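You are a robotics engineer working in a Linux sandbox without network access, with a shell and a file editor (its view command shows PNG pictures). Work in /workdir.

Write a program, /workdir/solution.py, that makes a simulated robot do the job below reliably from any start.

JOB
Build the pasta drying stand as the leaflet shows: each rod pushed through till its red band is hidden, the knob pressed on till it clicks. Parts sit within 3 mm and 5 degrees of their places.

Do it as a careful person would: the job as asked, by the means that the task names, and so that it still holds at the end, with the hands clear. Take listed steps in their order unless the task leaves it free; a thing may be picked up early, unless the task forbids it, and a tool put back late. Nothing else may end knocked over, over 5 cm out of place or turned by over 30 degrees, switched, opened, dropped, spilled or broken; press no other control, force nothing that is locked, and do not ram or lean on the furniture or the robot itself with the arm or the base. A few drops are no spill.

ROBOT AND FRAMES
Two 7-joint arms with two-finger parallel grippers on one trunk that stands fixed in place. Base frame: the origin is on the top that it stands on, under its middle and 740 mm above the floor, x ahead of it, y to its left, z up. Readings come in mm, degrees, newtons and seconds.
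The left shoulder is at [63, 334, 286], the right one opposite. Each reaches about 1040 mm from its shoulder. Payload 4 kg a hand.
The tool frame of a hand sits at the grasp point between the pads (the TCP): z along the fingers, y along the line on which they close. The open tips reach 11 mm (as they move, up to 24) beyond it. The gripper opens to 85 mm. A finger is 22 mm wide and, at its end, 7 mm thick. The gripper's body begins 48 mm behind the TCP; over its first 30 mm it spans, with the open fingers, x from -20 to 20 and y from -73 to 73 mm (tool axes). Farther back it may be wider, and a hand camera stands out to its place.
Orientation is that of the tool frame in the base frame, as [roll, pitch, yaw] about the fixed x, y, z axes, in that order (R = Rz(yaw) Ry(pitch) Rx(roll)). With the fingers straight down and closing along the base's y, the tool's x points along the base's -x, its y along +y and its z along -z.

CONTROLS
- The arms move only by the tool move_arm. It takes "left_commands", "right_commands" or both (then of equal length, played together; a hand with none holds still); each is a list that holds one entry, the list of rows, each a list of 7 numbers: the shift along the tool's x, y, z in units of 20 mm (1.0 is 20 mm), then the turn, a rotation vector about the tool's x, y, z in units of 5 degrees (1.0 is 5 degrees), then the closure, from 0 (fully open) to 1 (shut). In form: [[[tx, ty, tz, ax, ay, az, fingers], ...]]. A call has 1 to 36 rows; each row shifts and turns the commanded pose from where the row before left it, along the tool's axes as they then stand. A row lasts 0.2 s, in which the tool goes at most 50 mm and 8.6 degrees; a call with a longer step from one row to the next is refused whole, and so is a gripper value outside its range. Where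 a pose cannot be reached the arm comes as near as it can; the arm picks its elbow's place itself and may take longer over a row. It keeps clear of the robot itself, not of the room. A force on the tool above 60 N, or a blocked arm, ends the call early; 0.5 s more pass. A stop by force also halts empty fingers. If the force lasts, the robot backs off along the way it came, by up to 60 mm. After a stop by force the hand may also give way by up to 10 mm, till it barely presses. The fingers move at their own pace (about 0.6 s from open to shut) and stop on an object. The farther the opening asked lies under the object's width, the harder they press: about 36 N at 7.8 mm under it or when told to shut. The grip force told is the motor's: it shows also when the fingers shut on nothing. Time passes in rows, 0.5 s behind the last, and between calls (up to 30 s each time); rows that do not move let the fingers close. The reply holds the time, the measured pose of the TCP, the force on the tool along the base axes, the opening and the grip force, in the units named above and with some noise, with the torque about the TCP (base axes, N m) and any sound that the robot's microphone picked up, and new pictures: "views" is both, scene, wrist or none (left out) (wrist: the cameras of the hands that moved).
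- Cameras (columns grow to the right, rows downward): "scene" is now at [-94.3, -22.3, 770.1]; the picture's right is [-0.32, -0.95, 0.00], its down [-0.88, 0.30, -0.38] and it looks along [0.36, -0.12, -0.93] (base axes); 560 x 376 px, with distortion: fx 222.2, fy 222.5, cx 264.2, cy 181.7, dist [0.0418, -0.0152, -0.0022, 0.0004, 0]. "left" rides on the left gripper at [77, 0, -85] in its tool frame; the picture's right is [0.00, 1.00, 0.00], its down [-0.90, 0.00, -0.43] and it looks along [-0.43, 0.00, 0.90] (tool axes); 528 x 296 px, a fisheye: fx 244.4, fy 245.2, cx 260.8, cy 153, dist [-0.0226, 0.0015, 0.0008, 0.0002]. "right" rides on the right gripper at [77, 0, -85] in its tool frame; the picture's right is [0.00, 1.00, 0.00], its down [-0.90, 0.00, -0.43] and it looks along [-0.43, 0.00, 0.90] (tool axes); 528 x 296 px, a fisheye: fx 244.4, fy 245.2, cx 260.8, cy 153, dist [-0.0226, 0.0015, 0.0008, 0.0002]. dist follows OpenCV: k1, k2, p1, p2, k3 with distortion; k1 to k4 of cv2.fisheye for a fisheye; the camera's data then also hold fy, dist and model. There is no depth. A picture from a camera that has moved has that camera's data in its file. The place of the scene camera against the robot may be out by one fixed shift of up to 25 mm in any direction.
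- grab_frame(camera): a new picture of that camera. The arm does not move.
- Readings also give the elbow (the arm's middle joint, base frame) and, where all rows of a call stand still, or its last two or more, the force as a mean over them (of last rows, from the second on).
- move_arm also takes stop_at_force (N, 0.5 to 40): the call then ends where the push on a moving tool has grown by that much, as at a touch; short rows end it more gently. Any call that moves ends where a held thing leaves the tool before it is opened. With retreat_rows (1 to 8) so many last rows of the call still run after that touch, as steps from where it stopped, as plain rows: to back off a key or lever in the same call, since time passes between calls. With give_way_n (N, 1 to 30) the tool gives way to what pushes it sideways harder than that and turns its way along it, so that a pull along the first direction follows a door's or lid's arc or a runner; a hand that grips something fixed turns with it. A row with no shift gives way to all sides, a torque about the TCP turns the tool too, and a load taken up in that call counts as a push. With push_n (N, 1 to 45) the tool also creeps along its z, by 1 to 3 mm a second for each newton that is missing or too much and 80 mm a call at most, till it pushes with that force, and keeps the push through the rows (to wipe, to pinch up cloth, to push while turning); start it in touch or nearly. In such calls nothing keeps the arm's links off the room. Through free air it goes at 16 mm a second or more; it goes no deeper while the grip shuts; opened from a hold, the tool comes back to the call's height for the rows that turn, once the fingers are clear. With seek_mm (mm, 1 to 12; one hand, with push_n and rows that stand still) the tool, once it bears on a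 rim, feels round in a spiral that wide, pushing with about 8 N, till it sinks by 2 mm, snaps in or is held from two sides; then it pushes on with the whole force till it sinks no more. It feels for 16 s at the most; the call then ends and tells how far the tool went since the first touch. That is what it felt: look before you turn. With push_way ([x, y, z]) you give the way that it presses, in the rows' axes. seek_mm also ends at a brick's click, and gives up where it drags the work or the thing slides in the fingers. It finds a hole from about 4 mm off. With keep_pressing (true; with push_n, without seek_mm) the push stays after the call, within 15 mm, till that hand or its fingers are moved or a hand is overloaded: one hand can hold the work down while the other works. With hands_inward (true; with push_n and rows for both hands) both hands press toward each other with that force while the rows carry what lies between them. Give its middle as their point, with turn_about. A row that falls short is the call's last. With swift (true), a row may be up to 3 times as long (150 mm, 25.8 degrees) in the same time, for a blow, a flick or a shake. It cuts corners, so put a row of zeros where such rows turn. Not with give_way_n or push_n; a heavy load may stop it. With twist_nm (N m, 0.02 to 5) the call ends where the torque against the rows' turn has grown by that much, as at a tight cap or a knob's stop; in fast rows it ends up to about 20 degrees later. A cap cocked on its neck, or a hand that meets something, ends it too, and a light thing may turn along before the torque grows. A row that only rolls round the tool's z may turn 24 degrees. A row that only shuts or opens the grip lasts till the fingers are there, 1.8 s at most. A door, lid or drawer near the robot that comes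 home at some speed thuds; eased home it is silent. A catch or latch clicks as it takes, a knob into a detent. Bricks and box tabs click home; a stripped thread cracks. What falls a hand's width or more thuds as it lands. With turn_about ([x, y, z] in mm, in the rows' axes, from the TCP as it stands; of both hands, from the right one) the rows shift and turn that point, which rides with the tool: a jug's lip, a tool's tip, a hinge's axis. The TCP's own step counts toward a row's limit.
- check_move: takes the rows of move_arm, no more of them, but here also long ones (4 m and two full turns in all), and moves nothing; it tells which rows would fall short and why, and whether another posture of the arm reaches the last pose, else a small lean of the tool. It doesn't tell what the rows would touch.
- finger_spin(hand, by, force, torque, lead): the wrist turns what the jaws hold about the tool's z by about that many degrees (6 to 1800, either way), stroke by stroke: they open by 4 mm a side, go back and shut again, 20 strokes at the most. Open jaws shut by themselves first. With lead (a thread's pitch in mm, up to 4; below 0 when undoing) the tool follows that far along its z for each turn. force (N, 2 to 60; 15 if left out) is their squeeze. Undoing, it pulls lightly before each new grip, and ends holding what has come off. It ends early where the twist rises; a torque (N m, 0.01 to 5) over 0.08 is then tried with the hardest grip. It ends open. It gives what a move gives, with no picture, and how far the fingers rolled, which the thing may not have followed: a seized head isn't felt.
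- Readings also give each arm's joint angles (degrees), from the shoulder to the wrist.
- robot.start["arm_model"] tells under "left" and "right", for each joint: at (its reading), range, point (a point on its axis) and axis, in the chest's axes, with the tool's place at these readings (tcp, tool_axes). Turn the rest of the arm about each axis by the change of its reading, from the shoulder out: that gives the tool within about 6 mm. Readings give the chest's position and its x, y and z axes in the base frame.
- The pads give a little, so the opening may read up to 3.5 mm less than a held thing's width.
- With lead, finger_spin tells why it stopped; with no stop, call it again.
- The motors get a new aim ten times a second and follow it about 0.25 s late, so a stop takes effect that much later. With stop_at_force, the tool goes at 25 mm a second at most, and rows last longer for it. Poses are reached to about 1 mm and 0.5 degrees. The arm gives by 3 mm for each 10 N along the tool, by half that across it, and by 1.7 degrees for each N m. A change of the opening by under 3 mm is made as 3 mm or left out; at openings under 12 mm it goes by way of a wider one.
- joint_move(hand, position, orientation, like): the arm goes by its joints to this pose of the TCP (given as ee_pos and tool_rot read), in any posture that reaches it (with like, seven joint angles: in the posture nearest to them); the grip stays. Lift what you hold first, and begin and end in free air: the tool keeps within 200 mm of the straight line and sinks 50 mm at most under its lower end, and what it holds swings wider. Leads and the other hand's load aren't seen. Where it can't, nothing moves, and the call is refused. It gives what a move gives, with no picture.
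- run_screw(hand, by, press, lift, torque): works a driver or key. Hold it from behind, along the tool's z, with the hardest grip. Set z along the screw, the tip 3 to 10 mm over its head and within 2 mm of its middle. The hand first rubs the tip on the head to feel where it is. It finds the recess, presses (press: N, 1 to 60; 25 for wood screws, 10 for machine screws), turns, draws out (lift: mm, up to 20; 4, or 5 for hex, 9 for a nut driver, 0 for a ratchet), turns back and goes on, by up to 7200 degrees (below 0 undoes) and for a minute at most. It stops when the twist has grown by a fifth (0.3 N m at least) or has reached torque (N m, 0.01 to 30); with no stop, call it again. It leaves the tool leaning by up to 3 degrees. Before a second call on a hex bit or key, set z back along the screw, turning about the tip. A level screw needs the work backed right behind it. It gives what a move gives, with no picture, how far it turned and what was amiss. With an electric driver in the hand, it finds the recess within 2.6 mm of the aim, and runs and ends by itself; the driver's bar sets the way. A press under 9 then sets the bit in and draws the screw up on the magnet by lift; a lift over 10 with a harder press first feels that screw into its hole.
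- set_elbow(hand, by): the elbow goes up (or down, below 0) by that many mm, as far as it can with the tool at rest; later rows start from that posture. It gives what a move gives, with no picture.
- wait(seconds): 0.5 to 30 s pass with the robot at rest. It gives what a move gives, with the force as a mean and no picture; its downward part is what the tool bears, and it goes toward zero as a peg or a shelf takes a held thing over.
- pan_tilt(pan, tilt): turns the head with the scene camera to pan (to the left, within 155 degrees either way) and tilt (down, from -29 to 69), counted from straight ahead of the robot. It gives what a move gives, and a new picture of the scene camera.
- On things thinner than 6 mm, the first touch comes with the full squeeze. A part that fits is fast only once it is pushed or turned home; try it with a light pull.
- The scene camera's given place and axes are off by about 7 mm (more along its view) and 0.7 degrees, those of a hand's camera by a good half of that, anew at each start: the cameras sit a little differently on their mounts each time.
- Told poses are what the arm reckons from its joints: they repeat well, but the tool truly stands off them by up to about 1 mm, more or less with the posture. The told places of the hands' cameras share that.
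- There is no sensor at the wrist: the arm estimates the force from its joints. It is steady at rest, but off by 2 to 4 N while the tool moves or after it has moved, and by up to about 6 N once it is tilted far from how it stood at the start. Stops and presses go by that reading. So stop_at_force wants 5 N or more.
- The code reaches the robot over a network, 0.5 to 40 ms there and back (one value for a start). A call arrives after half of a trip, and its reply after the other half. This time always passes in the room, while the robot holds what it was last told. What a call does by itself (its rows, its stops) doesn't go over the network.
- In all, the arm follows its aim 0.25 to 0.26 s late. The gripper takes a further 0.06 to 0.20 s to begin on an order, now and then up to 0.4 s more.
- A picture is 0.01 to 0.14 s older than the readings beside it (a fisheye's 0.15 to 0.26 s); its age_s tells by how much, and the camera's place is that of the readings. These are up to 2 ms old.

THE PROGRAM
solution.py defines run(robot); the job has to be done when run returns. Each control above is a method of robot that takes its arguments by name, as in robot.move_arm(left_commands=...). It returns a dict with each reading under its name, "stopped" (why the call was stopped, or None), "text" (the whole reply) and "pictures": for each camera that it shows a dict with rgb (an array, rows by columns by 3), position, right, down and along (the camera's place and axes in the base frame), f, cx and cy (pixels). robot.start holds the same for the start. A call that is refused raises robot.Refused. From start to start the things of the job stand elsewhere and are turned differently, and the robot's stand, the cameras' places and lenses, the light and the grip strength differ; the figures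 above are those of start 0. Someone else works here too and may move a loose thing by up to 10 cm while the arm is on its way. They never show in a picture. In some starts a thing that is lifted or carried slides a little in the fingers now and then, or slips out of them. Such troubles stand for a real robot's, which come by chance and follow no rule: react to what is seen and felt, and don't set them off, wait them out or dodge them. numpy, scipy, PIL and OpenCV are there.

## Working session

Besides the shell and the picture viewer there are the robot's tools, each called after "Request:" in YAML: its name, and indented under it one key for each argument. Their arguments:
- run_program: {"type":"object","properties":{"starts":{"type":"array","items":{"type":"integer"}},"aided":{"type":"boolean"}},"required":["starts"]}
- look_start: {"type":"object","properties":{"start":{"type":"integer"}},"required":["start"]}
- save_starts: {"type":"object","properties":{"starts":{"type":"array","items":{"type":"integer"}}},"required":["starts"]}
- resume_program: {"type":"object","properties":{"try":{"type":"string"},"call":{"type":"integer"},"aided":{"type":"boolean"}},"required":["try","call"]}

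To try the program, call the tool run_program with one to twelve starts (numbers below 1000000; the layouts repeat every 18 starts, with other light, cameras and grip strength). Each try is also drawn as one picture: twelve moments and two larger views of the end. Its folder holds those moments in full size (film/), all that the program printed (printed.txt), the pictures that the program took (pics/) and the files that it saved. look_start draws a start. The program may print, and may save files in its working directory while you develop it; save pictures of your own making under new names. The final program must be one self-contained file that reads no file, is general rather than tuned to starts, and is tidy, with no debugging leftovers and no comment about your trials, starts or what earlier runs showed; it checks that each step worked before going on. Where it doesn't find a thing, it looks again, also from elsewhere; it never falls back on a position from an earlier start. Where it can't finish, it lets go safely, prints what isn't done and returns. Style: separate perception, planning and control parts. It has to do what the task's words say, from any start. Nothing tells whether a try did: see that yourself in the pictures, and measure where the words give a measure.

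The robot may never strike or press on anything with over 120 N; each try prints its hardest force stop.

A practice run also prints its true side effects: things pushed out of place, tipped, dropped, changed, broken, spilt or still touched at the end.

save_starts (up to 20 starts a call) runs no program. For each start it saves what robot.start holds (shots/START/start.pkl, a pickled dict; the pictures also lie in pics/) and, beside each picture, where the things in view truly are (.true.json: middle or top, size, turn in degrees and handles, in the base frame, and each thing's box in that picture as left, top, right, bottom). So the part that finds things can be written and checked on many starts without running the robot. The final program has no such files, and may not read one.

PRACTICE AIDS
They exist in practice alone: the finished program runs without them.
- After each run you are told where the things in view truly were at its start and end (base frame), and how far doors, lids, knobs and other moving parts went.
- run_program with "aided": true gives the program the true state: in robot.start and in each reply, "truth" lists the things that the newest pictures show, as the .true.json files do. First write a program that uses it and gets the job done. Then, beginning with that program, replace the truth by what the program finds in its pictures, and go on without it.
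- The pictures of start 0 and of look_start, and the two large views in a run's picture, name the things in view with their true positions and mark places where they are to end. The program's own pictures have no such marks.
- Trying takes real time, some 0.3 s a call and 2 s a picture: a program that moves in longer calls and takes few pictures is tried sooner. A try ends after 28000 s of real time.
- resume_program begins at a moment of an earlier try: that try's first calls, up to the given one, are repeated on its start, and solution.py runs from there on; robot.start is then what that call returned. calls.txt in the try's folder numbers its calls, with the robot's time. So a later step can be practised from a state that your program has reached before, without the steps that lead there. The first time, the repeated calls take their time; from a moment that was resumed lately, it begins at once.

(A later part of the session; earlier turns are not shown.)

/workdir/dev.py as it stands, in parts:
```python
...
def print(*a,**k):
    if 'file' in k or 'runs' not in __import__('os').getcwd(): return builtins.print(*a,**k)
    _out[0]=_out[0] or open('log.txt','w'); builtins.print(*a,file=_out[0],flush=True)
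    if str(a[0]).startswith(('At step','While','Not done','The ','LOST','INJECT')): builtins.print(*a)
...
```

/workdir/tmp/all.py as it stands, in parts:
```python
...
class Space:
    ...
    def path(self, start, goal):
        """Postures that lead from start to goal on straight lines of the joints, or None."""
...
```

```bash
cd /workdir && cat src/b_parts.py src/c1_view.py
```

```text
# =============================================================================
# Geometry: the parts of the kit
# =============================================================================
# An outline is an array with a row for each sample of a visible edge: its place,
# the edge's direction, the way out of the part, and the kind of edge.

KINDS = RIM, TIP, HOLLOW, BAND, BROWN = range(5)


def edge_rows(points, tangents, outward, kind):
    points = np.reshape(points, (-1, 3))
    return np.column_stack([points, np.broadcast_to(tangents, points.shape),
                            np.broadcast_to(outward, points.shape), np.full(len(points), kind)])


def moved_outline(T, rows):
    axes = T[:3, :3].T
    return np.hstack([apply(T, rows[:, :3]), rows[:, 3:6] @ axes, rows[:, 6:9] @ axes, rows[:, 9:]])


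def straight_edge(start, end, outward, kind=RIM, spacing=6.0):
    start, run = np.array(start, float), np.subtract(end, start)
    count = max(2, int(np.linalg.norm(run) / spacing))
    shares = (np.arange(count) + 0.7) / (count + 0.4)
    return edge_rows(start + shares[:, None] * run, unit(run), outward, kind)


def ring(count, phase=0.0):
    """Unit vectors round the z axis."""
    angles = np.radians(phase + np.arange(count) * 360 / count)
    return np.column_stack([np.cos(angles), np.sin(angles), np.zeros(count)])


def prism_outline(profile, half_width, eye, kind=RIM, spacing=6.0):
    """Silhouette of a profile (x, z, counter-clockwise) that is drawn out along y."""
    corners = np.insert(np.array(profile, float), 1, 0, axis=1)
    ends = np.roll(corners, -1, axis=0)
    normals = unit(np.cross(Y, ends - corners))
    facing = ((eye - corners) * normals).sum(1) > 0
    edges = []
    for i, (start, end) in enumerate(zip(corners, ends)):
        for side in (-Y, Y):
            if (eye @ side > half_width) != facing[i]:
                edges.append(straight_edge(start + half_width * side, end + half_width * side,
                                           normals[i] + side, kind, spacing))
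        if facing[i] != facing[i - 1] and np.cross(normals[i - 1], normals[i])[1] < 0:
            edges.append(straight_edge(start - half_width * Y, start + half_width * Y,
                                       normals[i] + normals[i - 1], kind, spacing / 1.5))
    return edges


def cylinder_outline(radius, low, high, eye, kind=RIM, spacing=6.0):
    spread = np.degrees(np.arccos(radius / max(np.hypot(*eye[:2]), radius)))
    sides = [heading(azimuth_of(eye) + way * spread) for way in (-1, 1)]
    return [straight_edge(radius * side + low * Z, radius * side + high * Z, side, kind, spacing)
            for side in sides]


def face_outline(radius, height, way, eye, kind=RIM):
    """The silhouette's share of a cylinder's end face, which looks along way * z."""
    radial = np.array([heading(azimuth_of(eye) + turn) for turn in range(-55, 56, 11)])
    if way * (eye[2] - height) > 0:
        radial = -radial
    return edge_rows(radius * radial + height * Z, np.cross(Z, radial), radial + way * Z, kind)


def ball_outline(radius, centre, eye, count, kind=RIM):
    line = eye - centre
    share = min(radius / np.linalg.norm(line), 1.0)
    axes = frame(centre, line, Z + 0.01 * X)[:3, :3]
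    radial = ring(count) @ axes.T
    points = centre + radius * (share * axes[:, 2] + np.sqrt(1 - share ** 2) * radial)
    return edge_rows(points, np.cross(axes[:, 2], radial), radial, kind)


class Part:
    """A part and its pose: in the base frame, or in the tool frame of the hand that holds it."""

    name = "part"
    middle = np.zeros(3)
    axis = Z                    # along its length
    width = 0.0                 # between the fingers
    capsules = ()               # rows of start, end and radius that cover it

    def __init__(self, place):
        self.pose = place
        self.carrier = None     # the side of that hand
        self.rating = 0.0       # how well its outline fitted when it was found

    @property
    def centre(self):
        return apply(self.pose, self.middle)

    @property
    def lifted(self):
        """Whether it is off the table, where it may be in shade and before any background."""
        return bool(self.carrier) or self.centre[2] > 60

    def capsules_at(self, place):
        own = np.array(self.capsules, float)
        return np.column_stack([apply(place, own[:, :3]), apply(place, own[:, 3:6]), own[:, 6]])


class Bar(Part):
    """A foot bar: origin under its middle, x along it."""

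    LENGTH, WIDTH, HEIGHT = 260.0, 50.0, 30.0
    middle, axis, width = 15.0 * Z, X, WIDTH
    capsules = [(-117, y, 15, 117, y, 15, 16) for y in (-10.5, 10.5)]

    def outline(self, eye):
        edges = prism_outline(self.profile, self.WIDTH / 2, eye)
        height, half = self.mortise
        if eye[2] > height:
            for across, along in ((X, Y), (-X, Y), (Y, X), (-Y, X)):
                centre, run = half * across + height * Z, 0.8 * half * along
                edges.append(straight_edge(centre - run, centre + run, -across, HOLLOW, 2.0))
        return np.vstack(edges)


class LowerBar(Bar):
    name = "lower foot bar"
    profile = [(-130, 0), (130, 0), (130, 20.3), (109.5, 30), (26, 30), (26, 15), (-26, 15),
               (-26, 30), (-109.5, 30), (-130, 20.3)]
    mortise = 15.0, np.array([12.3, 7.3, 0])


class UpperBar(Bar):
    name = "upper foot bar"
    profile = [(-130, 0), (-26, 0), (-26, 15), (26, 15), (26, 0), (130, 0), (130, 20.3),
               (109.5, 30), (-109.5, 30), (-130, 20.3)]
    mortise = 30.0, np.array([7.3, 12.3, 0])


class Feet(LowerBar):
    """Both foot bars, crossed; the origin and axes are the lower one's."""

    def outline(self, eye):
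        arms = []
        for axes in (np.eye(3), rotation(90 * Z)):
            rows = np.vstack(prism_outline(self.profile, self.WIDTH / 2, eye @ axes))
            arms.append(moved_outline(pose(axes=axes), rows[np.abs(rows[:, 0]) > 50]))
        return np.vstack(arms)


class Post(Part):
    """The post: origin in its shoulder, z up it, x along the tenon's long side."""

    name = "post"
    RADIUS, LENGTH, TENON, PIN, BORE = 19.0, 300.0, 28.0, 15.0, 6.25
    middle, width = 143.5 * Z, 2 * RADIUS
    capsules = [(0, 0, 12, 0, 0, 288, 20), (0, 0, -17, 0, 0, 0, 13), (0, 0, 300, 0, 0, 310, 6)]
    holes = [frame((121.3 + 20 * i) * Z, heading(20 * i), Z) for i in range(9)]
    filled = 0                  # so many holes, from the bottom, have a rod in them

    def outline(self, eye):
        top = self.LENGTH
        edges = cylinder_outline(self.RADIUS, 3, top - 5, eye, spacing=5.0)
        edges += [face_outline(self.RADIUS, 0, -1, eye)]
        edges += cylinder_outline(5.0, top + 2, top + 10, eye, spacing=2.0)
        tenon = [(-11.2, -self.TENON), (11.2, -self.TENON), (12, -20), (12, -2), (-12, -2), (-12, -20)]
        tenon = np.vstack(prism_outline(tenon, 7.0, eye, TIP, 3.0))
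        tenon[:, 1] *= np.interp(tenon[:, 2], [-self.TENON, -20], [0.88, 1])
        edges.append(tenon[tenon[:, 2] < -3])
        around = ring(14)
        for hole, way in itertools.product(self.holes[self.filled:], (-1, 1)):
            axis, centre = way * hole[:3, 2], hole[:3, 3]
            if unit(eye - centre - self.RADIUS * axis) @ axis > 0.5:
                side = np.cross(Z, axis)
                radial = around[:, :1] * side + around[:, 1:2] * Z
                along = around[:, :1] * Z - around[:, 1:2] * side
                depth = np.sqrt(self.RADIUS ** 2 - (self.BORE * around[:, :1]) ** 2)
                along = along + axis * self.BORE * around[:, :1] * around[:, 1:2] / depth
                edges.append(edge_rows(centre + self.BORE * radial + depth * axis, along,
                                       -radial, HOLLOW))
        return np.vstack(edges)


class Rod(Part):
    """A drying rod: origin in its middle, z along it."""

    name = "rod"
    RADIUS, HALF, BAND, SLIVER = 6.0, 150.0, 18.8, 1.1
    width = 2 * RADIUS
    capsules = [(0, 0, -144, 0, 0, 144, 6)]

    def outline(self, eye):
        edges = []
        front = np.array([heading(azimuth_of(eye) + turn) for turn in range(-36, 37, 18)])
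        for way in (-1, 1):
            edges += cylinder_outline(self.RADIUS, way * 22, way * 143, eye)
            edges.append(edge_rows(self.RADIUS * front + way * self.BAND * Z, np.cross(Z, front),
                                   -way * Z, BAND))
            end_on = abs(unit(eye - way * self.HALF * Z)[2]) > 0.82
            radius, height = (self.RADIUS, self.HALF - 3.5) if end_on else (3.6, self.HALF)
            edges.append(face_outline(radius, way * height, way, eye, TIP)[2:-2])
        return np.vstack(edges)


class Fan(Part):
    """The sides of all rods in the post, where they stand apart; the origin and axes are the post's."""

    middle = Post.holes[4][:3, 3]

    def outline(self, eye):
        edges = []
        for hole, way in itertools.product(Post.holes, (-1, 1)):
            sides = cylinder_outline(Rod.RADIUS, way * 60, way * 140, apply(inverse(hole), eye), spacing=10.0)
            edges.append(moved_outline(hole, np.vstack(sides)))
        return np.vstack(edges)


class Knob(Part):
    """The knob: origin in the middle of its ball, z from the socket to the top."""

    name = "knob"
    RADIUS, NECK, DEPTH, SOCKET = 17.0, 12.5, 25.0, 5.3
    width = 2 * RADIUS
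    capsules = [(0, 0, 0, 0, 0, 0, 17), (0, 0, -15, 0, 0, -15, 14)]

    def outline(self, eye):
        ball = ball_outline(self.RADIUS, np.zeros(3), eye, 36, BROWN)
        neck = np.vstack([*cylinder_outline(self.NECK, -self.DEPTH, -12, eye, BROWN, 2.0),
                          face_outline(self.NECK, -self.DEPTH, -1, eye, BROWN)])
        stem = np.linspace(-self.DEPTH + 4, -10, 4)[:, None] * Z

        def sight_gaps(rows, centres):
            rays = unit(rows[:, None, :3] - eye)
            return np.linalg.norm(np.cross(centres - eye, rays), axis=-1).min(1)

        edges = [ball[sight_gaps(ball, stem) > self.NECK + 1.5],
                 neck[sight_gaps(neck, np.zeros((1, 3))) > self.RADIUS + 0.7]]
        if unit(eye + self.DEPTH * Z)[2] < -0.5:
            radial = ring(12)
            edges.append(edge_rows(self.SOCKET * radial - self.DEPTH * Z, np.cross(Z, radial), -radial, BROWN))
        return np.vstack(edges)


# =============================================================================
# Perception: pictures
# =============================================================================

FAR = 5000.0


class Camera:
    """What has been learnt about a hand's camera."""

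    UNKNOWN = np.diag(np.array([4.0, 4.0, 7.0, 0.4, 0.4, 0.4]) ** -2)

    def __init__(self, side):
        self.side = side
        self.mount = np.eye(4)              # where it truly sits, from its told place
        self.certainty = self.UNKNOWN
        self.tint = np.array([-0.17, -0.27])    # the table's log(R/G) and log(B/G)


def ramp(value, zero, one):
    return np.clip((value - zero) / (one - zero), 0, 1)


class View:
    """A picture from a hand's fisheye camera.

    tools holds both hands' poses at that time, and screens are spheres that cover the robot.
    """

    def __init__(self, picture, camera, tools, screens):
        self.rgb = np.asarray(picture["rgb"], np.float32)
        self.camera, self.tools = camera, tools
        self.told = frame(picture["position"], picture["along"], np.array(picture["right"]))
        self.focal = np.array([picture["f"], picture["fy"]])
        self.centre = np.array([picture["cx"], picture["cy"]])
        self.lens = np.r_[1.0, picture["dist"][:4]]
        self.depth = self.free_depth(screens)
        self.clear = np.float32(self.depth == FAR)
        self.table, self.wood, self.warm, self.brown, self.red = self.materials()

    @property
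    def pose(self):
        return self.told @ self.camera.mount

    @property
    def eye(self):
        return self.pose[:3, 3]

    def pixels(self, local):
        """Pixels of points that are given in the camera's frame."""
        off_axis = np.hypot(local[..., 0], local[..., 1]) + 1e-9
        angle = np.arctan2(off_axis, local[..., 2])
        bent = angle * np.polynomial.polynomial.polyval(np.minimum(angle, 1.6) ** 2, self.lens)
        return local[..., :2] * (bent / off_axis)[..., None] * self.focal + self.centre

    def project(self, points):
        return self.pixels(apply(inverse(self.pose), points))

    def sample(self, image, pixels, how=cv2.INTER_LINEAR):
        """Values of an image of the picture's size at an array of pixels; 0 outside it."""
        grid = np.reshape(pixels, (-1, pixels.shape[-2], 2)).astype(np.float32)
        values = cv2.remap(image, grid, None, how)
        return values.reshape(pixels.shape[:-1] + image.shape[2:])

    def free_depth(self, screens):
        """For each pixel, how far the camera sees before the robot is in the way."""
        rows, columns = np.indices(self.rgb.shape[:2])
        off_centre = np.hypot(columns - self.centre[0], rows - self.centre[1])
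        depth = np.full(self.rgb.shape[:2], FAR, np.float32)
        centres = apply(inverse(self.pose), screens[:, :3])
        distances = np.linalg.norm(centres, axis=1)
        for i in np.argsort(screens[:, 3] - distances):
            if distances[i] > screens[i, 3] + 12 and centres[i, 2] > 0:
                rim = ball_outline(screens[i, 3], centres[i], np.zeros(3), 14)[:, :3]
                cv2.fillPoly(depth, [self.pixels(rim).round().astype(np.int32)],
                             distances[i] - screens[i, 3])
        depth[off_centre > 1.03 * self.focal[0]] = 0
        depth[:3], depth[-3:], depth[:, :3], depth[:, -3:] = 0, 0, 0, 0
        return depth

    def materials(self):
        """How much each pixel looks like the table, lit pale wood, any wood, brown wood and red paint."""
        logs = np.log(self.rgb + 4)
        hues = logs[..., [0, 2]] - logs[..., [1]]
        bright = self.rgb[..., 1]
        green = (hues[..., 0] < self.camera.tint[0] + 0.09) & (hues[..., 1] < -0.12) & (bright > 55)
        if green.mean() > 0.12:
            self.camera.tint = np.median(hues[green], axis=0)
        r, b = np.moveaxis(hues - self.camera.tint, -1, 0).astype(np.float32)
        blown = ramp(bright, 235, 250)
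        table = ramp(r, 0.14, 0.07) * ramp(b, 0.2, 0.12) * ramp(bright, 14, 24) * (1 - blown)
        wood = (np.maximum(ramp(r, 0.08, 0.16), blown) * ramp(r + 0.5 * b, 0.46, 0.38)
                * ramp(self.rgb[..., 0], 60, 100))
        warm = np.maximum(ramp(r, 0.08, 0.16) * ramp(r + 1.5 * b, 0.62, 0.45) * ramp(self.rgb[..., 0], 25, 45),
                          wood)
        brown = (ramp(r, 0.36, 0.46) * ramp(r, 0.95, 0.8) * ramp(b, 0.06, -0.02)
                 * ramp(bright, 175, 145))
        red = ramp(r + 2 * np.minimum(b, 0.1), 0.55, 0.75) * ramp(self.rgb[..., 0], 50, 80)
        return [np.float32(image) for image in (table, wood, warm, brown, red)]
```

```bash
cd /workdir && cat src/c2_fit.py; cat dev.py
```

```text
# =============================================================================
# Perception: fitting outlines
# =============================================================================

# How far a pose may be from its first guess, as shifts (mm) and turns (degrees).
FLAT = np.array([10, 10, 0.1, 0.05, 0.05, 6])
LYING = np.array([10, 10, 4, 2.5, 2.5, 6])
ROLLING = np.array([10, 10, 4, 20, 20, 8])
SEATED = np.array([3, 3, 0.3, 0.4, 0.4, 1.5])
GRIPPED = np.array([4, 0.7, 4, 0.7, 4, 0.7])            # tool axes
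ARM_ERROR = np.array([0.5, 0.5, 0.5, 0.1, 0.1, 0.1])

# For each kind of edge, the mix of red, green and blue that drops on the way out.
EDGE_MIX = np.array([[0.8, 0.2, 0], [0.8, 0.2, 0], [0.6, 0.4, 0], [0, 1, 0], [1.6, -1.6, 0]])
CONTRAST = np.array([[0.25, 0.25, 0.25], [1.2, -1.2, 0], [0.4, 0.4, -0.8]]).T     # of any edge


def nudge(change, pivot=np.zeros(3)):
    """The small motion with this shift and this turn about the pivot."""
    return shifted(turned(np.eye(4), change[3:6], pivot), change[:3])


def hidden(points, capsules):
    """Which points a camera at the origin cannot see behind these capsules."""
    result = np.zeros(len(points), bool)
    for capsule in capsules:
        start, run, radius = capsule[:3], capsule[3:6] - capsule[:3], capsule[6]
        rays = unit(points)
        across = run - (rays @ run)[:, None] * rays
        share = np.clip(-(across @ start) / ((across * across).sum(1) + 1e-9), 0, 1)
        nearest = start + share[:, None] * run
        depth = (nearest * rays).sum(1)
        gap = np.linalg.norm(nearest - depth[:, None] * rays, axis=1)
        entry = depth - np.sqrt(np.maximum(radius ** 2 - gap ** 2, 0))
        result |= (gap < radius + 0.5) & (depth > 0) & (entry < np.linalg.norm(points, axis=1) - 3)
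    return result


class Match:
    """A part's outline in one view, and the edges found near it."""

    def __init__(self, view, part, local_pose, reach, blinds):
        """The part's pose and the capsules that may hide it are in the camera's frame."""
        self.view, self.part = view, part
        rows = part.outline(inverse(local_pose)[:3, 3])
        local = apply(local_pose, rows[:, :3])
        pixels = view.pixels(local)
        shown = view.sample(view.depth, pixels, cv2.INTER_NEAREST) > np.linalg.norm(local, axis=1)
        shown &= ~hidden(local, blinds)
        rows, local, pixels = rows[shown], local[shown], pixels[shown]
        self.points, self.kinds = rows[:, :3], rows[:, 9].astype(int)
        along = unit(view.pixels(local + 0.1 * rows[:, 3:6] @ local_pose[:3, :3].T) - pixels)
        outward = view.pixels(local + 0.1 * rows[:, 6:9] @ local_pose[:3, :3].T) - pixels
        normals = along[:, ::-1] * [1, -1]
        self.normals = normals * np.sign((normals * outward).sum(1))[:, None]
        self.edges, self.found = pixels, np.zeros(len(rows), bool)
        if len(rows):
            self.search(pixels, along, np.linalg.norm(local, axis=1), reach)

    def search(self, pixels, along, distances, reach):
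        """Looks across the outline for edges, up to reach mm to either side."""
        view, step = self.view, 0.4
        radii = np.clip(reach * view.focal[0] / distances, 1.8, 22)
        count = int(radii.max() / step) + 6
        offsets = np.arange(-count, count + 1) * step
        lines = pixels[:, None] + offsets[:, None] * self.normals[:, None]
        colours = sum(view.sample(view.rgb, lines + k * along[:, None]) for k in (-0.8, 0, 0.8)) / 3
        slopes = -ndimage.gaussian_filter1d(colours, 0.55 / step, axis=1, order=1) / step
        drop = np.einsum("nsc,nc->ns", slopes, EDGE_MIX[self.kinds])

        def inside(image):
            return np.roll(view.sample(image, lines), 5, axis=1)

        def outside(image):
            return np.roll(view.sample(image, lines), -5, axis=1)

        kinds, wood, table = self.kinds[:, None], view.wood, outside(view.table)
        if self.part.lifted:
            kinds, wood = np.where(kinds == BROWN, RIM, kinds), view.warm
            drop = np.where(kinds <= TIP, np.linalg.norm(slopes @ CONTRAST, axis=-1), drop)
        rim = inside(wood) * np.maximum(1 - (0.6 if self.part.lifted else 0.85) * outside(wood), table)
        fitting = (outside(view.depth) > distances[:, None]) * np.choose(kinds, [
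            rim, rim, inside(wood) * (1 - 0.5 * table), inside(wood) * outside(view.red), inside(view.brown)])
        peaks = (drop >= np.roll(drop, 1, axis=1)) & (drop > np.roll(drop, -1, axis=1))
        scores = (peaks * (np.abs(offsets) <= radii[:, None]) * fitting * np.minimum(drop, 45)
                  / (1 + (offsets / radii[:, None]) ** 2))
        rows, best = np.arange(len(pixels)), scores.argmax(1).clip(1, 2 * count - 1)
        before, top, after = (drop[rows, best + k] for k in (-1, 0, 1))
        fine = np.clip(0.5 * (before - after) / np.minimum(before - 2 * top + after, -1e-6), -1, 1)
        self.edges = pixels + (offsets[best] + step * fine)[:, None] * self.normals
        self.found = scores[rows, best] > 4.5

    def misses(self, local_pose):
        """How many pixels each sample lies outside its edge, its place, and the gradient there."""
        local = apply(local_pose, self.points)
        reach = [(self.view.pixels(local + shift) * self.normals).sum(1)
                 for shift in (0, 0.01 * X, 0.01 * Y, 0.01 * Z)]
        gradient = (np.array(reach[1:]) - reach[0]).T / 0.01
        return reach[0] - (self.edges * self.normals).sum(1), local, gradient


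class Fit:
    """Moves parts until their outlines lie on the edges in some views.

    slack tells for each part how uncertain its pose is.  The arm's error in each view and
    the cameras' mounts are estimated along with them.  With calibrate above 0 the mounts are
    kept, and later fits take their variance to be so many times what was found here.
    among are the parts that may hide others.
    """

    def __init__(self, slack, views, reach=6.0, calibrate=0, among=()):
        self.parts, self.views = list(slack), list(views)
        self.cameras = list(dict.fromkeys(view.camera for view in self.views))
        blocks = [np.diag(np.asarray(slack[part], float) ** -2) for part in self.parts]
        blocks += [np.diag(np.r_[ARM_ERROR, 0.2] ** -2) for _ in self.views]
        blocks += [camera.certainty for camera in self.cameras]
        ends = np.cumsum([len(block) for block in blocks])
        self.slots = {owner: slice(end - len(block), end) for owner, end, block
                      in zip(self.parts + self.views + self.cameras, ends, blocks)}
        self.prior = linalg.block_diag(*blocks)
        self.change = np.zeros(ends[-1])
        for radius in np.geomspace(reach, 0.6, 4 if reach < 8 else 7):
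            self.matches = [Match(view, part, self.local_pose(view, part), radius,
                                  self.blinds(view, [other for other in among if other is not part]))
                            for view, part in itertools.product(self.views, self.parts)]
            self.settle(radius)
        self.support = {part: self.agreement(part) for part in self.parts}
        self.covariance = np.linalg.inv(self.information)
        for part in self.parts:
            part.pose = self.moved(part)
        if calibrate:
            for camera in self.cameras:
                slot = self.slots[camera]
                camera.mount = camera.mount @ nudge(self.change[slot])
                camera.certainty = np.linalg.inv(calibrate * self.covariance[slot, slot])

    def pivot(self, part):
        return np.zeros(3) if part.carrier else part.centre

    def moved(self, part):
        return nudge(self.change[self.slots[part]], self.pivot(part)) @ part.pose

    def base_in_camera(self, view, part):
        """The frame that the part's pose is given in, as the camera sees it."""
        camera = view.pose @ nudge(self.change[self.slots[view.camera]])
        if part.carrier != view.camera.side:
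            camera = camera @ nudge(self.change[self.slots[view]])
        return inverse(camera) @ view.tools[part.carrier] if part.carrier else inverse(camera)

    def local_pose(self, view, part):
        return self.base_in_camera(view, part) @ self.moved(part)

    def blinds(self, view, parts):
        """The capsules of these parts in a camera's frame."""
        return [capsule for part in parts for capsule in part.capsules_at(
            self.local_pose(view, part) if part in self.slots else self.base_in_camera(view, part) @ part.pose)]

    def linearise(self, match):
        """The misses of a match's edges and their derivatives."""
        view, part = match.view, match.part
        misses, local, gradient = (a[match.found] for a in match.misses(self.local_pose(view, part)))
        base = self.base_in_camera(view, part)
        lever = local - apply(base, self.pivot(part) + self.change[self.slots[part]][:3])
        by_camera = -np.hstack([gradient, np.radians(np.cross(local, gradient))])
        J = np.zeros((len(misses), len(self.change)))
        J[:, self.slots[part]] = np.hstack([gradient @ base[:3, :3],
                                            np.radians(np.cross(lever, gradient)) @ base[:3, :3]])
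        J[:, self.slots[view.camera]] = by_camera
        J[:, self.slots[view]] = np.column_stack([by_camera * (part.carrier != view.camera.side),
                                                  np.ones(len(misses))])
        return misses + self.change[self.slots[view]][6], J

    def settle(self, radius):
        misses, J = (np.concatenate(a) for a in zip(*map(self.linearise, self.matches)))
        step = np.zeros(len(self.change))
        for scale in np.geomspace(1 + 1.5 * radius, 0.25 + 0.3 * radius, 8):
            weights = 4 / (1 + ((misses + J @ step) / scale) ** 2) ** 1.5
            self.information = J.T @ (J * weights[:, None]) + self.prior
            step = -np.linalg.solve(self.information,
                                    J.T @ (weights * misses) + self.prior @ self.change)
        self.change += step

    def agreement(self, part):
        """For each kind of edge, how many samples are in view and how many lie on an edge."""
        counts = np.zeros((len(KINDS), 2))
        for match in self.matches:
            if match.part is part:
                good = np.abs(self.linearise(match)[0]) < 0.9
                counts[:, 0] += np.bincount(match.kinds, minlength=len(KINDS))
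                counts[:, 1] += np.bincount(match.kinds[match.found][good], minlength=len(KINDS))
        return counts

    def share(self, part, *kinds):
        """The share of a part's visible outline that lies on edges; low if little is visible."""
        shown, good = self.support[part][list(kinds) or slice(None)].sum(0)
        return good / (shown + 3)


def try_pivots(part, views, angles):
    """Turns a carried part about the line on which the fingers close, to where it fits best."""
    def score(guess):
        local = [inverse(view.pose) @ view.tools[part.carrier] @ guess for view in views]
        return sum(Match(view, part, place, 2.0, ()).found.sum() for view, place in zip(views, local))

    guesses = [turned(part.pose, angle * Y, 10 * Z) for angle in angles]
    scores = ndimage.gaussian_filter1d(np.array([score(guess) for guess in guesses], float), 0.7)
    best = np.argmax(scores * (1 - 0.008 * np.abs(angles)))
    part.pose = guesses[best]
    debug("pivot", angles[best], scores[best])


def lengthwise_shift(part, views, among=()):
    """How far a long part lies along its axis from its pose, if that is clearly beyond a fit's reach."""
    shifts = np.arange(-105, 106, 3.0)
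    scores = np.zeros(len(shifts))
    for view in views:
        base = inverse(view.pose) @ view.tools[part.carrier] if part.carrier else inverse(view.pose)
        blinds = [capsule for other in among if other is not part
                  for capsule in other.capsules_at(base @ other.pose)]
        for i, shift in enumerate(shifts):
            match = Match(view, part, base @ part.pose @ pose(shift * part.axis), 2.5, blinds)
            scores[i] += np.where(match.kinds == RIM, 1, 3) @ np.where(match.found, 1, -0.7)
    scores = ndimage.gaussian_filter1d(scores, 0.6)
    debug("  lengthwise", part.name, shifts[scores.argmax()], scores.max(), scores[np.abs(shifts) < 5].max())
    return shifts[scores.argmax()] if scores.max() > scores[np.abs(shifts) < 5].max() + 20 else 0.0


def band_showing(view, seat, outward):
    """How long the red is on the half of a rod that points outward from its seat, or None if unseen.

    The post is round, so a sliver of about Rod.SLIVER shows from the side when the rod is centred.
    """
    step = 0.25
    reaches = np.arange(12, 75, step)
    front = unit(view.eye - seat - outward * ((view.eye - seat) @ outward))
    lengths = []
    for roll in (-24, -12, 0, 12, 24):
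        surface = Rod.RADIUS * rotation(roll * outward) @ front
        local = apply(inverse(view.pose), seat + surface + reaches[:, None] * outward)
        pixels = view.pixels(local)
        shown = view.sample(view.depth, pixels, cv2.INTER_NEAREST) > np.linalg.norm(local, axis=1)
        red, green, _ = view.sample(view.rgb, pixels).T
        yellowness = green / (red + 1)
        wood = np.percentile(yellowness, 65)
        if shown[reaches < 40].all() and 0.4 < wood < 1.02 and np.median(red) > 25:
            paint = ramp(yellowness, 0.93 * wood, 0.55 * wood) * shown
            patches, _ = ndimage.label(paint > 0)
            amounts = np.bincount(patches, paint)[patches[reaches < 24]]
            lengths.append(step * amounts.max())
    return float(np.median(lengths)) if len(lengths) > 2 else None


def rod_offsets(rods):
    """How far each rod of the stand sits along its z from the line where they all cross."""
    centres = np.array([rod.centre for rod in rods])
    along = np.array([unit(rod.pose[:3, 2] * [1, 1, 0]) for rod in rods])
    across = np.cross(Z, along)
    crossing = np.linalg.lstsq(across, (across * centres).sum(1), rcond=1e-3)[0]
    return ((centres - crossing) * along).sum(1)
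import glob
_src=''.join(open(f).read() for f in sorted(glob.glob('/workdir/src/*.py')))
exec(compile(_src,'/workdir/tmp/all.py','exec'))
open('/workdir/tmp/all.py','w').write(_src)
import pickle,time
_out=[None]
import builtins
def print(*a,**k):
    if 'file' in k or 'runs' not in __import__('os').getcwd(): return builtins.print(*a,**k)
    _out[0]=_out[0] or open('log.txt','w'); builtins.print(*a,file=_out[0],flush=True)
    if str(a[0]).startswith(('At step','While','Not done','The ','LOST','INJECT')): builtins.print(*a)
def debug(*a): print(*[np.round(x,2) if isinstance(x,(float,np.floating,np.ndarray,tuple)) else x for x in a])
_log=[None]
def debug_reply(r):
    if 'runs' in __import__('os').getcwd():
        _log[0]=_log[0] or open('joints.txt','w')
        print(r['time'],r['left_ee_pos'],r['left_joint angles'],r['right_ee_pos'],r['right_joint angles'],r['left_gripper_width'],r['right_gripper_width'],(r['stopped'] or '')[:70],file=_log[0],flush=True)
        if r.get('truth'):
            t=r['truth']; t=t['things'] if isinstance(t,dict) else t
            with open('truth.txt','a') as f: print(__import__('json').dumps([r['time'],[[x['name'],x.get('centre'),x.get('yaw'),x.get('tilt')] for x in t]]),file=f)
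    for l in r['text'].split('\n'):
        if any(k in l.lower() for k in ('sound','click','thud','heard','crack')): print('  HEARD',l[:150],r['time'])
def d6(T): return np.r_[T[:3,3],rotation_vector(T[:3,:3])].round(2)
def sup(f,p): return ' '.join(f'{int(b)}/{int(a)}' for a,b in f.support[p] if a)
np.set_printoptions(precision=2,suppress=True,linewidth=170)
import sys,types,traceback
_m=types.ModuleType('sol'); _m.__dict__.update(globals()); sys.modules['sol']=_m
for _k,_v in list(globals().items()):
    if isinstance(_v,type) and _v.__module__ in (__name__,'builtins') and _v.__name__==_k and ('class '+_k) in _src: _v.__module__='sol'
def checkpoint(job,name):
    r=job.rig.robot; job.rig.robot=None; rd=job.rig.reading; job.rig.reading={k:v for k,v in rd.items() if k!='pictures'}
    pickle.dump(job,open(name+'.pkl','wb')); job.rig.robot=r
    print('== checkpoint',name,'time',rd['time'])
def restore(robot,path):
    job=pickle.load(open(path,'rb')); job.rig.robot=robot; return job

def debug_step(job):
    print('== step',len(job.world.built),'done at',job.rig.reading['time'],'cpu',round(time.process_time()))
    if len(job.world.built) in (2,3,12,13): _dump(job,f'step{len(job.world.built)}')
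_n=[0]
def _dump(job,name):
    r=job.rig.robot; job.rig.robot=None; rd=job.rig.reading; job.rig.reading={k:v for k,v in rd.items() if k!='pictures'}
    pickle.dump(job,open(name+'.pkl','wb')); job.rig.robot=r; job.rig.reading=rd
def debug_trouble(job):
    _n[0]+=1; print('== TROUBLE',_n[0],'at',job.rig.reading['time'])
    if _n[0]<7: _dump(job,f'trouble{_n[0]}')
```

```bash
cd /workdir && cat ov.py pc.py sm.py; ls runs/051_start190/pics | head -80; grep -n "" runs/051_start190/calls.txt | awk '$0 ~ /grab/' | head -60 | cut -c1-120
```

```text
exec(open('/workdir/dev.py').read())
def overlay(fit,out,scale=3,crop=None,cols=2):
    ims=[]
    for vi,v in enumerate(fit.views):
        im=cv2.resize(np.uint8(v.rgb[...,::-1]*(0.55+0.45*v.clear[...,None])),None,fx=scale,fy=scale,interpolation=cv2.INTER_CUBIC)
        for m in fit.matches:
            if m.view is not v or not len(m.points): continue
            p=copy.copy(m.part)
            L=fit.base_in_camera(v,m.part)@m.part.pose
            px=v.pixels(apply(L,m.points)); miss=((px-m.edges)*m.normals).sum(1)+fit.change[fit.slots[v]][6]
            for q,f,e in zip(px,m.found,miss):
                c=(0,255,0) if f and abs(e)<0.5 else (0,255,255) if f and abs(e)<0.9 else (0,0,255) if f else (255,0,255)
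                cv2.circle(im,tuple(np.int32(((q+0.5)*scale-0.5)*16)),20,c,-1,cv2.LINE_AA,4)
        if crop is not None:
            c=crop[vi] if isinstance(crop,list) else crop
            im=im[c[1]*scale:c[3]*scale,c[0]*scale:c[2]*scale]
        ims.append(im)
    h=max(i.shape[0] for i in ims); w=max(i.shape[1] for i in ims)
    ims=[np.pad(i,((0,h-i.shape[0]),(0,w-i.shape[1]),(0,0))) for i in ims]
    cols=min(cols,len(ims))
    while len(ims)%cols: ims.append(np.zeros_like(ims[0]))
    cv2.imwrite(out,np.vstack([np.hstack(ims[i:i+cols]) for i in range(0,len(ims),cols)]))
def d6(T): return np.r_[T[:3,3],rotation_vector(T[:3,:3])].round(2)
def refresh(views):
    for v in views: v.table,v.wood,v.warm,v.brown,v.red=v.materials()
    return views
"""python3 pc.py RUN PIC... : call numbers of pictures"""
import sys,glob,os
run=sys.argv[1]
calls=[l.split() for l in open(f'runs/{run}/calls.txt')]
g=[c for c in calls if c[-1]=='grab_frame']
pics=[os.path.basename(f)[:-4] for f in sorted(glob.glob(f'runs/{run}/pics/*.png')) if not os.path.basename(f).startswith('000')]
for p in sys.argv[2:]:
    i=[k for k,n in enumerate(pics) if n.startswith(p)][0]; n=int(g[i][0])
    print(pics[i],[(c[0],c[1],c[-1][0]) for c in calls[n-1:n+9]])
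import sys,glob,re,numpy as np
for d in sorted(glob.glob(f'runs/{sys.argv[1]}_start*')):
    t=open(d+'/log.txt').read().split('\n')
    print('##',d)
    for l in t:
        if l.startswith(('At step','While','Not done','LOST','  stop','  refused','Traceback','The robot','aside')) or 'HEARD' in l and 'snap' not in l: print('  ',l.replace('the force on the tool changed by as much as was asked; the commanded pose now lies on the row\'s line, as far along as the tool got','F')[:150])
    print('   sliver',' '.join(l.split()[1] for l in t if l.startswith(' sliver')),'| band',' '.join(l.split()[1] for l in t if l.startswith(' band')))
    if 0: print('   peep',[l.split()[1] for l in t if l.startswith(' peep')],'band',[l[6:] for l in t if l.startswith(' band') and l!=' band [0.0, 0.0]'])
000_left.json
000_left.png
000_right.json
000_right.png
000_scene.json
000_scene.png
002_left.json
002_left.png
005_left.json
005_left.png
007_left.json
007_left.png
010_right.json
010_right.png
012_right.json
012_right.png
015_right.json
015_right.png
018_left.json
018_left.png
025_left.json
025_left.png
034_left.json
034_left.png
040_left.json
040_left.png
046_right.json
046_right.png
053_right.json
053_right.png
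058_right.json
058_right.png
064_right.json
064_right.png
069_left.json
069_left.png
077_left.json
077_left.png
079_left.json
079_left.png
085_left.json
085_left.png
089_right.json
089_right.png
096_right.json
096_right.png
106_left.json
106_left.png
109_left.json
109_left.png
113_left.json
113_left.png
116_right.json
116_right.png
118_right.json
118_right.png
120_right.json
120_right.png
123_right.json
123_right.png
129_right.json
129_right.png
133_right.json
133_right.png
135_right.json
135_right.png
138_right.json
138_right.png
143_left.json
143_left.png
149_left.json
149_left.png
159_left.json
159_left.png
163_left.json
163_left.png
166_left.json
166_left.png
168_right.json
168_right.png
2:2 2.8 s grab_frame
4:4 6.9 s grab_frame
6:6 11.6 s grab_frame
8:8 14.6 s grab_frame
10:10 19.1 s grab_frame
12:12 24.4 s grab_frame
14:14 57.9 s grab_frame
20:20 65.5 s grab_frame
26:26 79.0 s grab_frame
31:31 86.5 s grab_frame
35:35 101.2 s grab_frame
41:41 109.2 s grab_frame
45:45 115.1 s grab_frame
50:50 122.4 s grab_frame
54:54 133.1 s grab_frame
60:60 141.5 s grab_frame
62:62 146.7 s grab_frame
67:67 154.4 s grab_frame
70:70 170.8 s grab_frame
76:76 179.4 s grab_frame
85:85 196.6 s grab_frame
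87:87 200.1 s grab_frame
91:91 208.8 s grab_frame
93:93 214.9 s grab_frame
95:95 218.6 s grab_frame
97:97 222.2 s grab_frame
99:99 235.4 s grab_frame
105:105 243.9 s grab_frame
108:108 251.2 s grab_frame
110:110 253.2 s grab_frame
113:113 257.4 s grab_frame
117:117 268.2 s grab_frame
123:123 276.6 s grab_frame
132:132 290.0 s grab_frame
136:136 296.2 s grab_frame
138:138 300.1 s grab_frame
140:140 307.9 s grab_frame
144:144 314.0 s grab_frame
146:146 317.8 s grab_frame
150:150 330.7 s grab_frame
156:156 338.9 s grab_frame
159:159 346.9 s grab_frame
161:161 351.5 s grab_frame
163:163 358.9 s grab_frame
172:172 375.2 s grab_frame
174:174 378.7 s grab_frame
176:176 382.5 s grab_frame
178:178 386.0 s grab_frame
180:180 389.6 s grab_frame
182:182 393.3 s grab_frame
184:184 403.5 s grab_frame
190:190 411.9 s grab_frame
192:192 416.9 s grab_frame
195:195 428.2 s grab_frame
198:198 446.6 s grab_frame
200:200 448.7 s grab_frame
205:205 458.8 s grab_frame
206:206 458.9 s grab_frame
210:210 480.7 s grab_frame
218:218 490.8 s grab_frame
```

```bash
cd /workdir && python3 - <<'E'
import glob,os
run='051_start190'
calls=[l.split() for l in open(f'runs/{run}/calls.txt')]
g=[c for c in calls if c[-1]=='grab_frame']
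pics=[os.path.basename(f)[:-4] for f in sorted(glob.glob(f'runs/{run}/pics/*.png')) if not os.path.basename(f).startswith('000')]
for c,p in zip(g,pics):
    if 330<float(c[1])<450: print(c,p)
E
cat mont.py
```

```text
['150', '330.7', 's', 'grab_frame'] 179_left
['156', '338.9', 's', 'grab_frame'] 186_left
['159', '346.9', 's', 'grab_frame'] 189_left
['161', '351.5', 's', 'grab_frame'] 191_right
['163', '358.9', 's', 'grab_frame'] 194_right
['172', '375.2', 's', 'grab_frame'] 203_left
['174', '378.7', 's', 'grab_frame'] 206_left
['176', '382.5', 's', 'grab_frame'] 208_left
['178', '386.0', 's', 'grab_frame'] 210_right
['180', '389.6', 's', 'grab_frame'] 212_right
['182', '393.3', 's', 'grab_frame'] 214_right
['184', '403.5', 's', 'grab_frame'] 217_left
['190', '411.9', 's', 'grab_frame'] 223_left
['192', '416.9', 's', 'grab_frame'] 225_left
['195', '428.2', 's', 'grab_frame'] 229_right
['198', '446.6', 's', 'grab_frame'] 232_right
['200', '448.7', 's', 'grab_frame'] 235_right
import sys,cv2,numpy as np
out,cols,scale=sys.argv[1],int(sys.argv[2]),float(sys.argv[3])
ims=[]
for f in sys.argv[4:]:
    im=cv2.imread(f); im=cv2.resize(im,None,fx=scale,fy=scale,interpolation=cv2.INTER_CUBIC)
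    cv2.putText(im,f.split('/')[-1][:-4],(3,14),0,0.5,(0,255,255),1); ims.append(im)
h=max(i.shape[0] for i in ims); w=max(i.shape[1] for i in ims)
ims=[np.pad(i,((0,h-i.shape[0]),(0,w-i.shape[1]),(0,0))) for i in ims]
while len(ims)%cols: ims.append(np.zeros_like(ims[0]))
cv2.imwrite(out,np.vstack([np.hstack(ims[i:i+cols]) for i in range(0,len(ims),cols)]))
```

```bash
cd /workdir && P=runs/051_start190/pics && python3 mont.py tmp/m.png 3 1.1 $P/189_left.png $P/191_right.png $P/194_right.png $P/225_left.png $P/229_right.png $P/232_right.png
```

```text
(no output)
```

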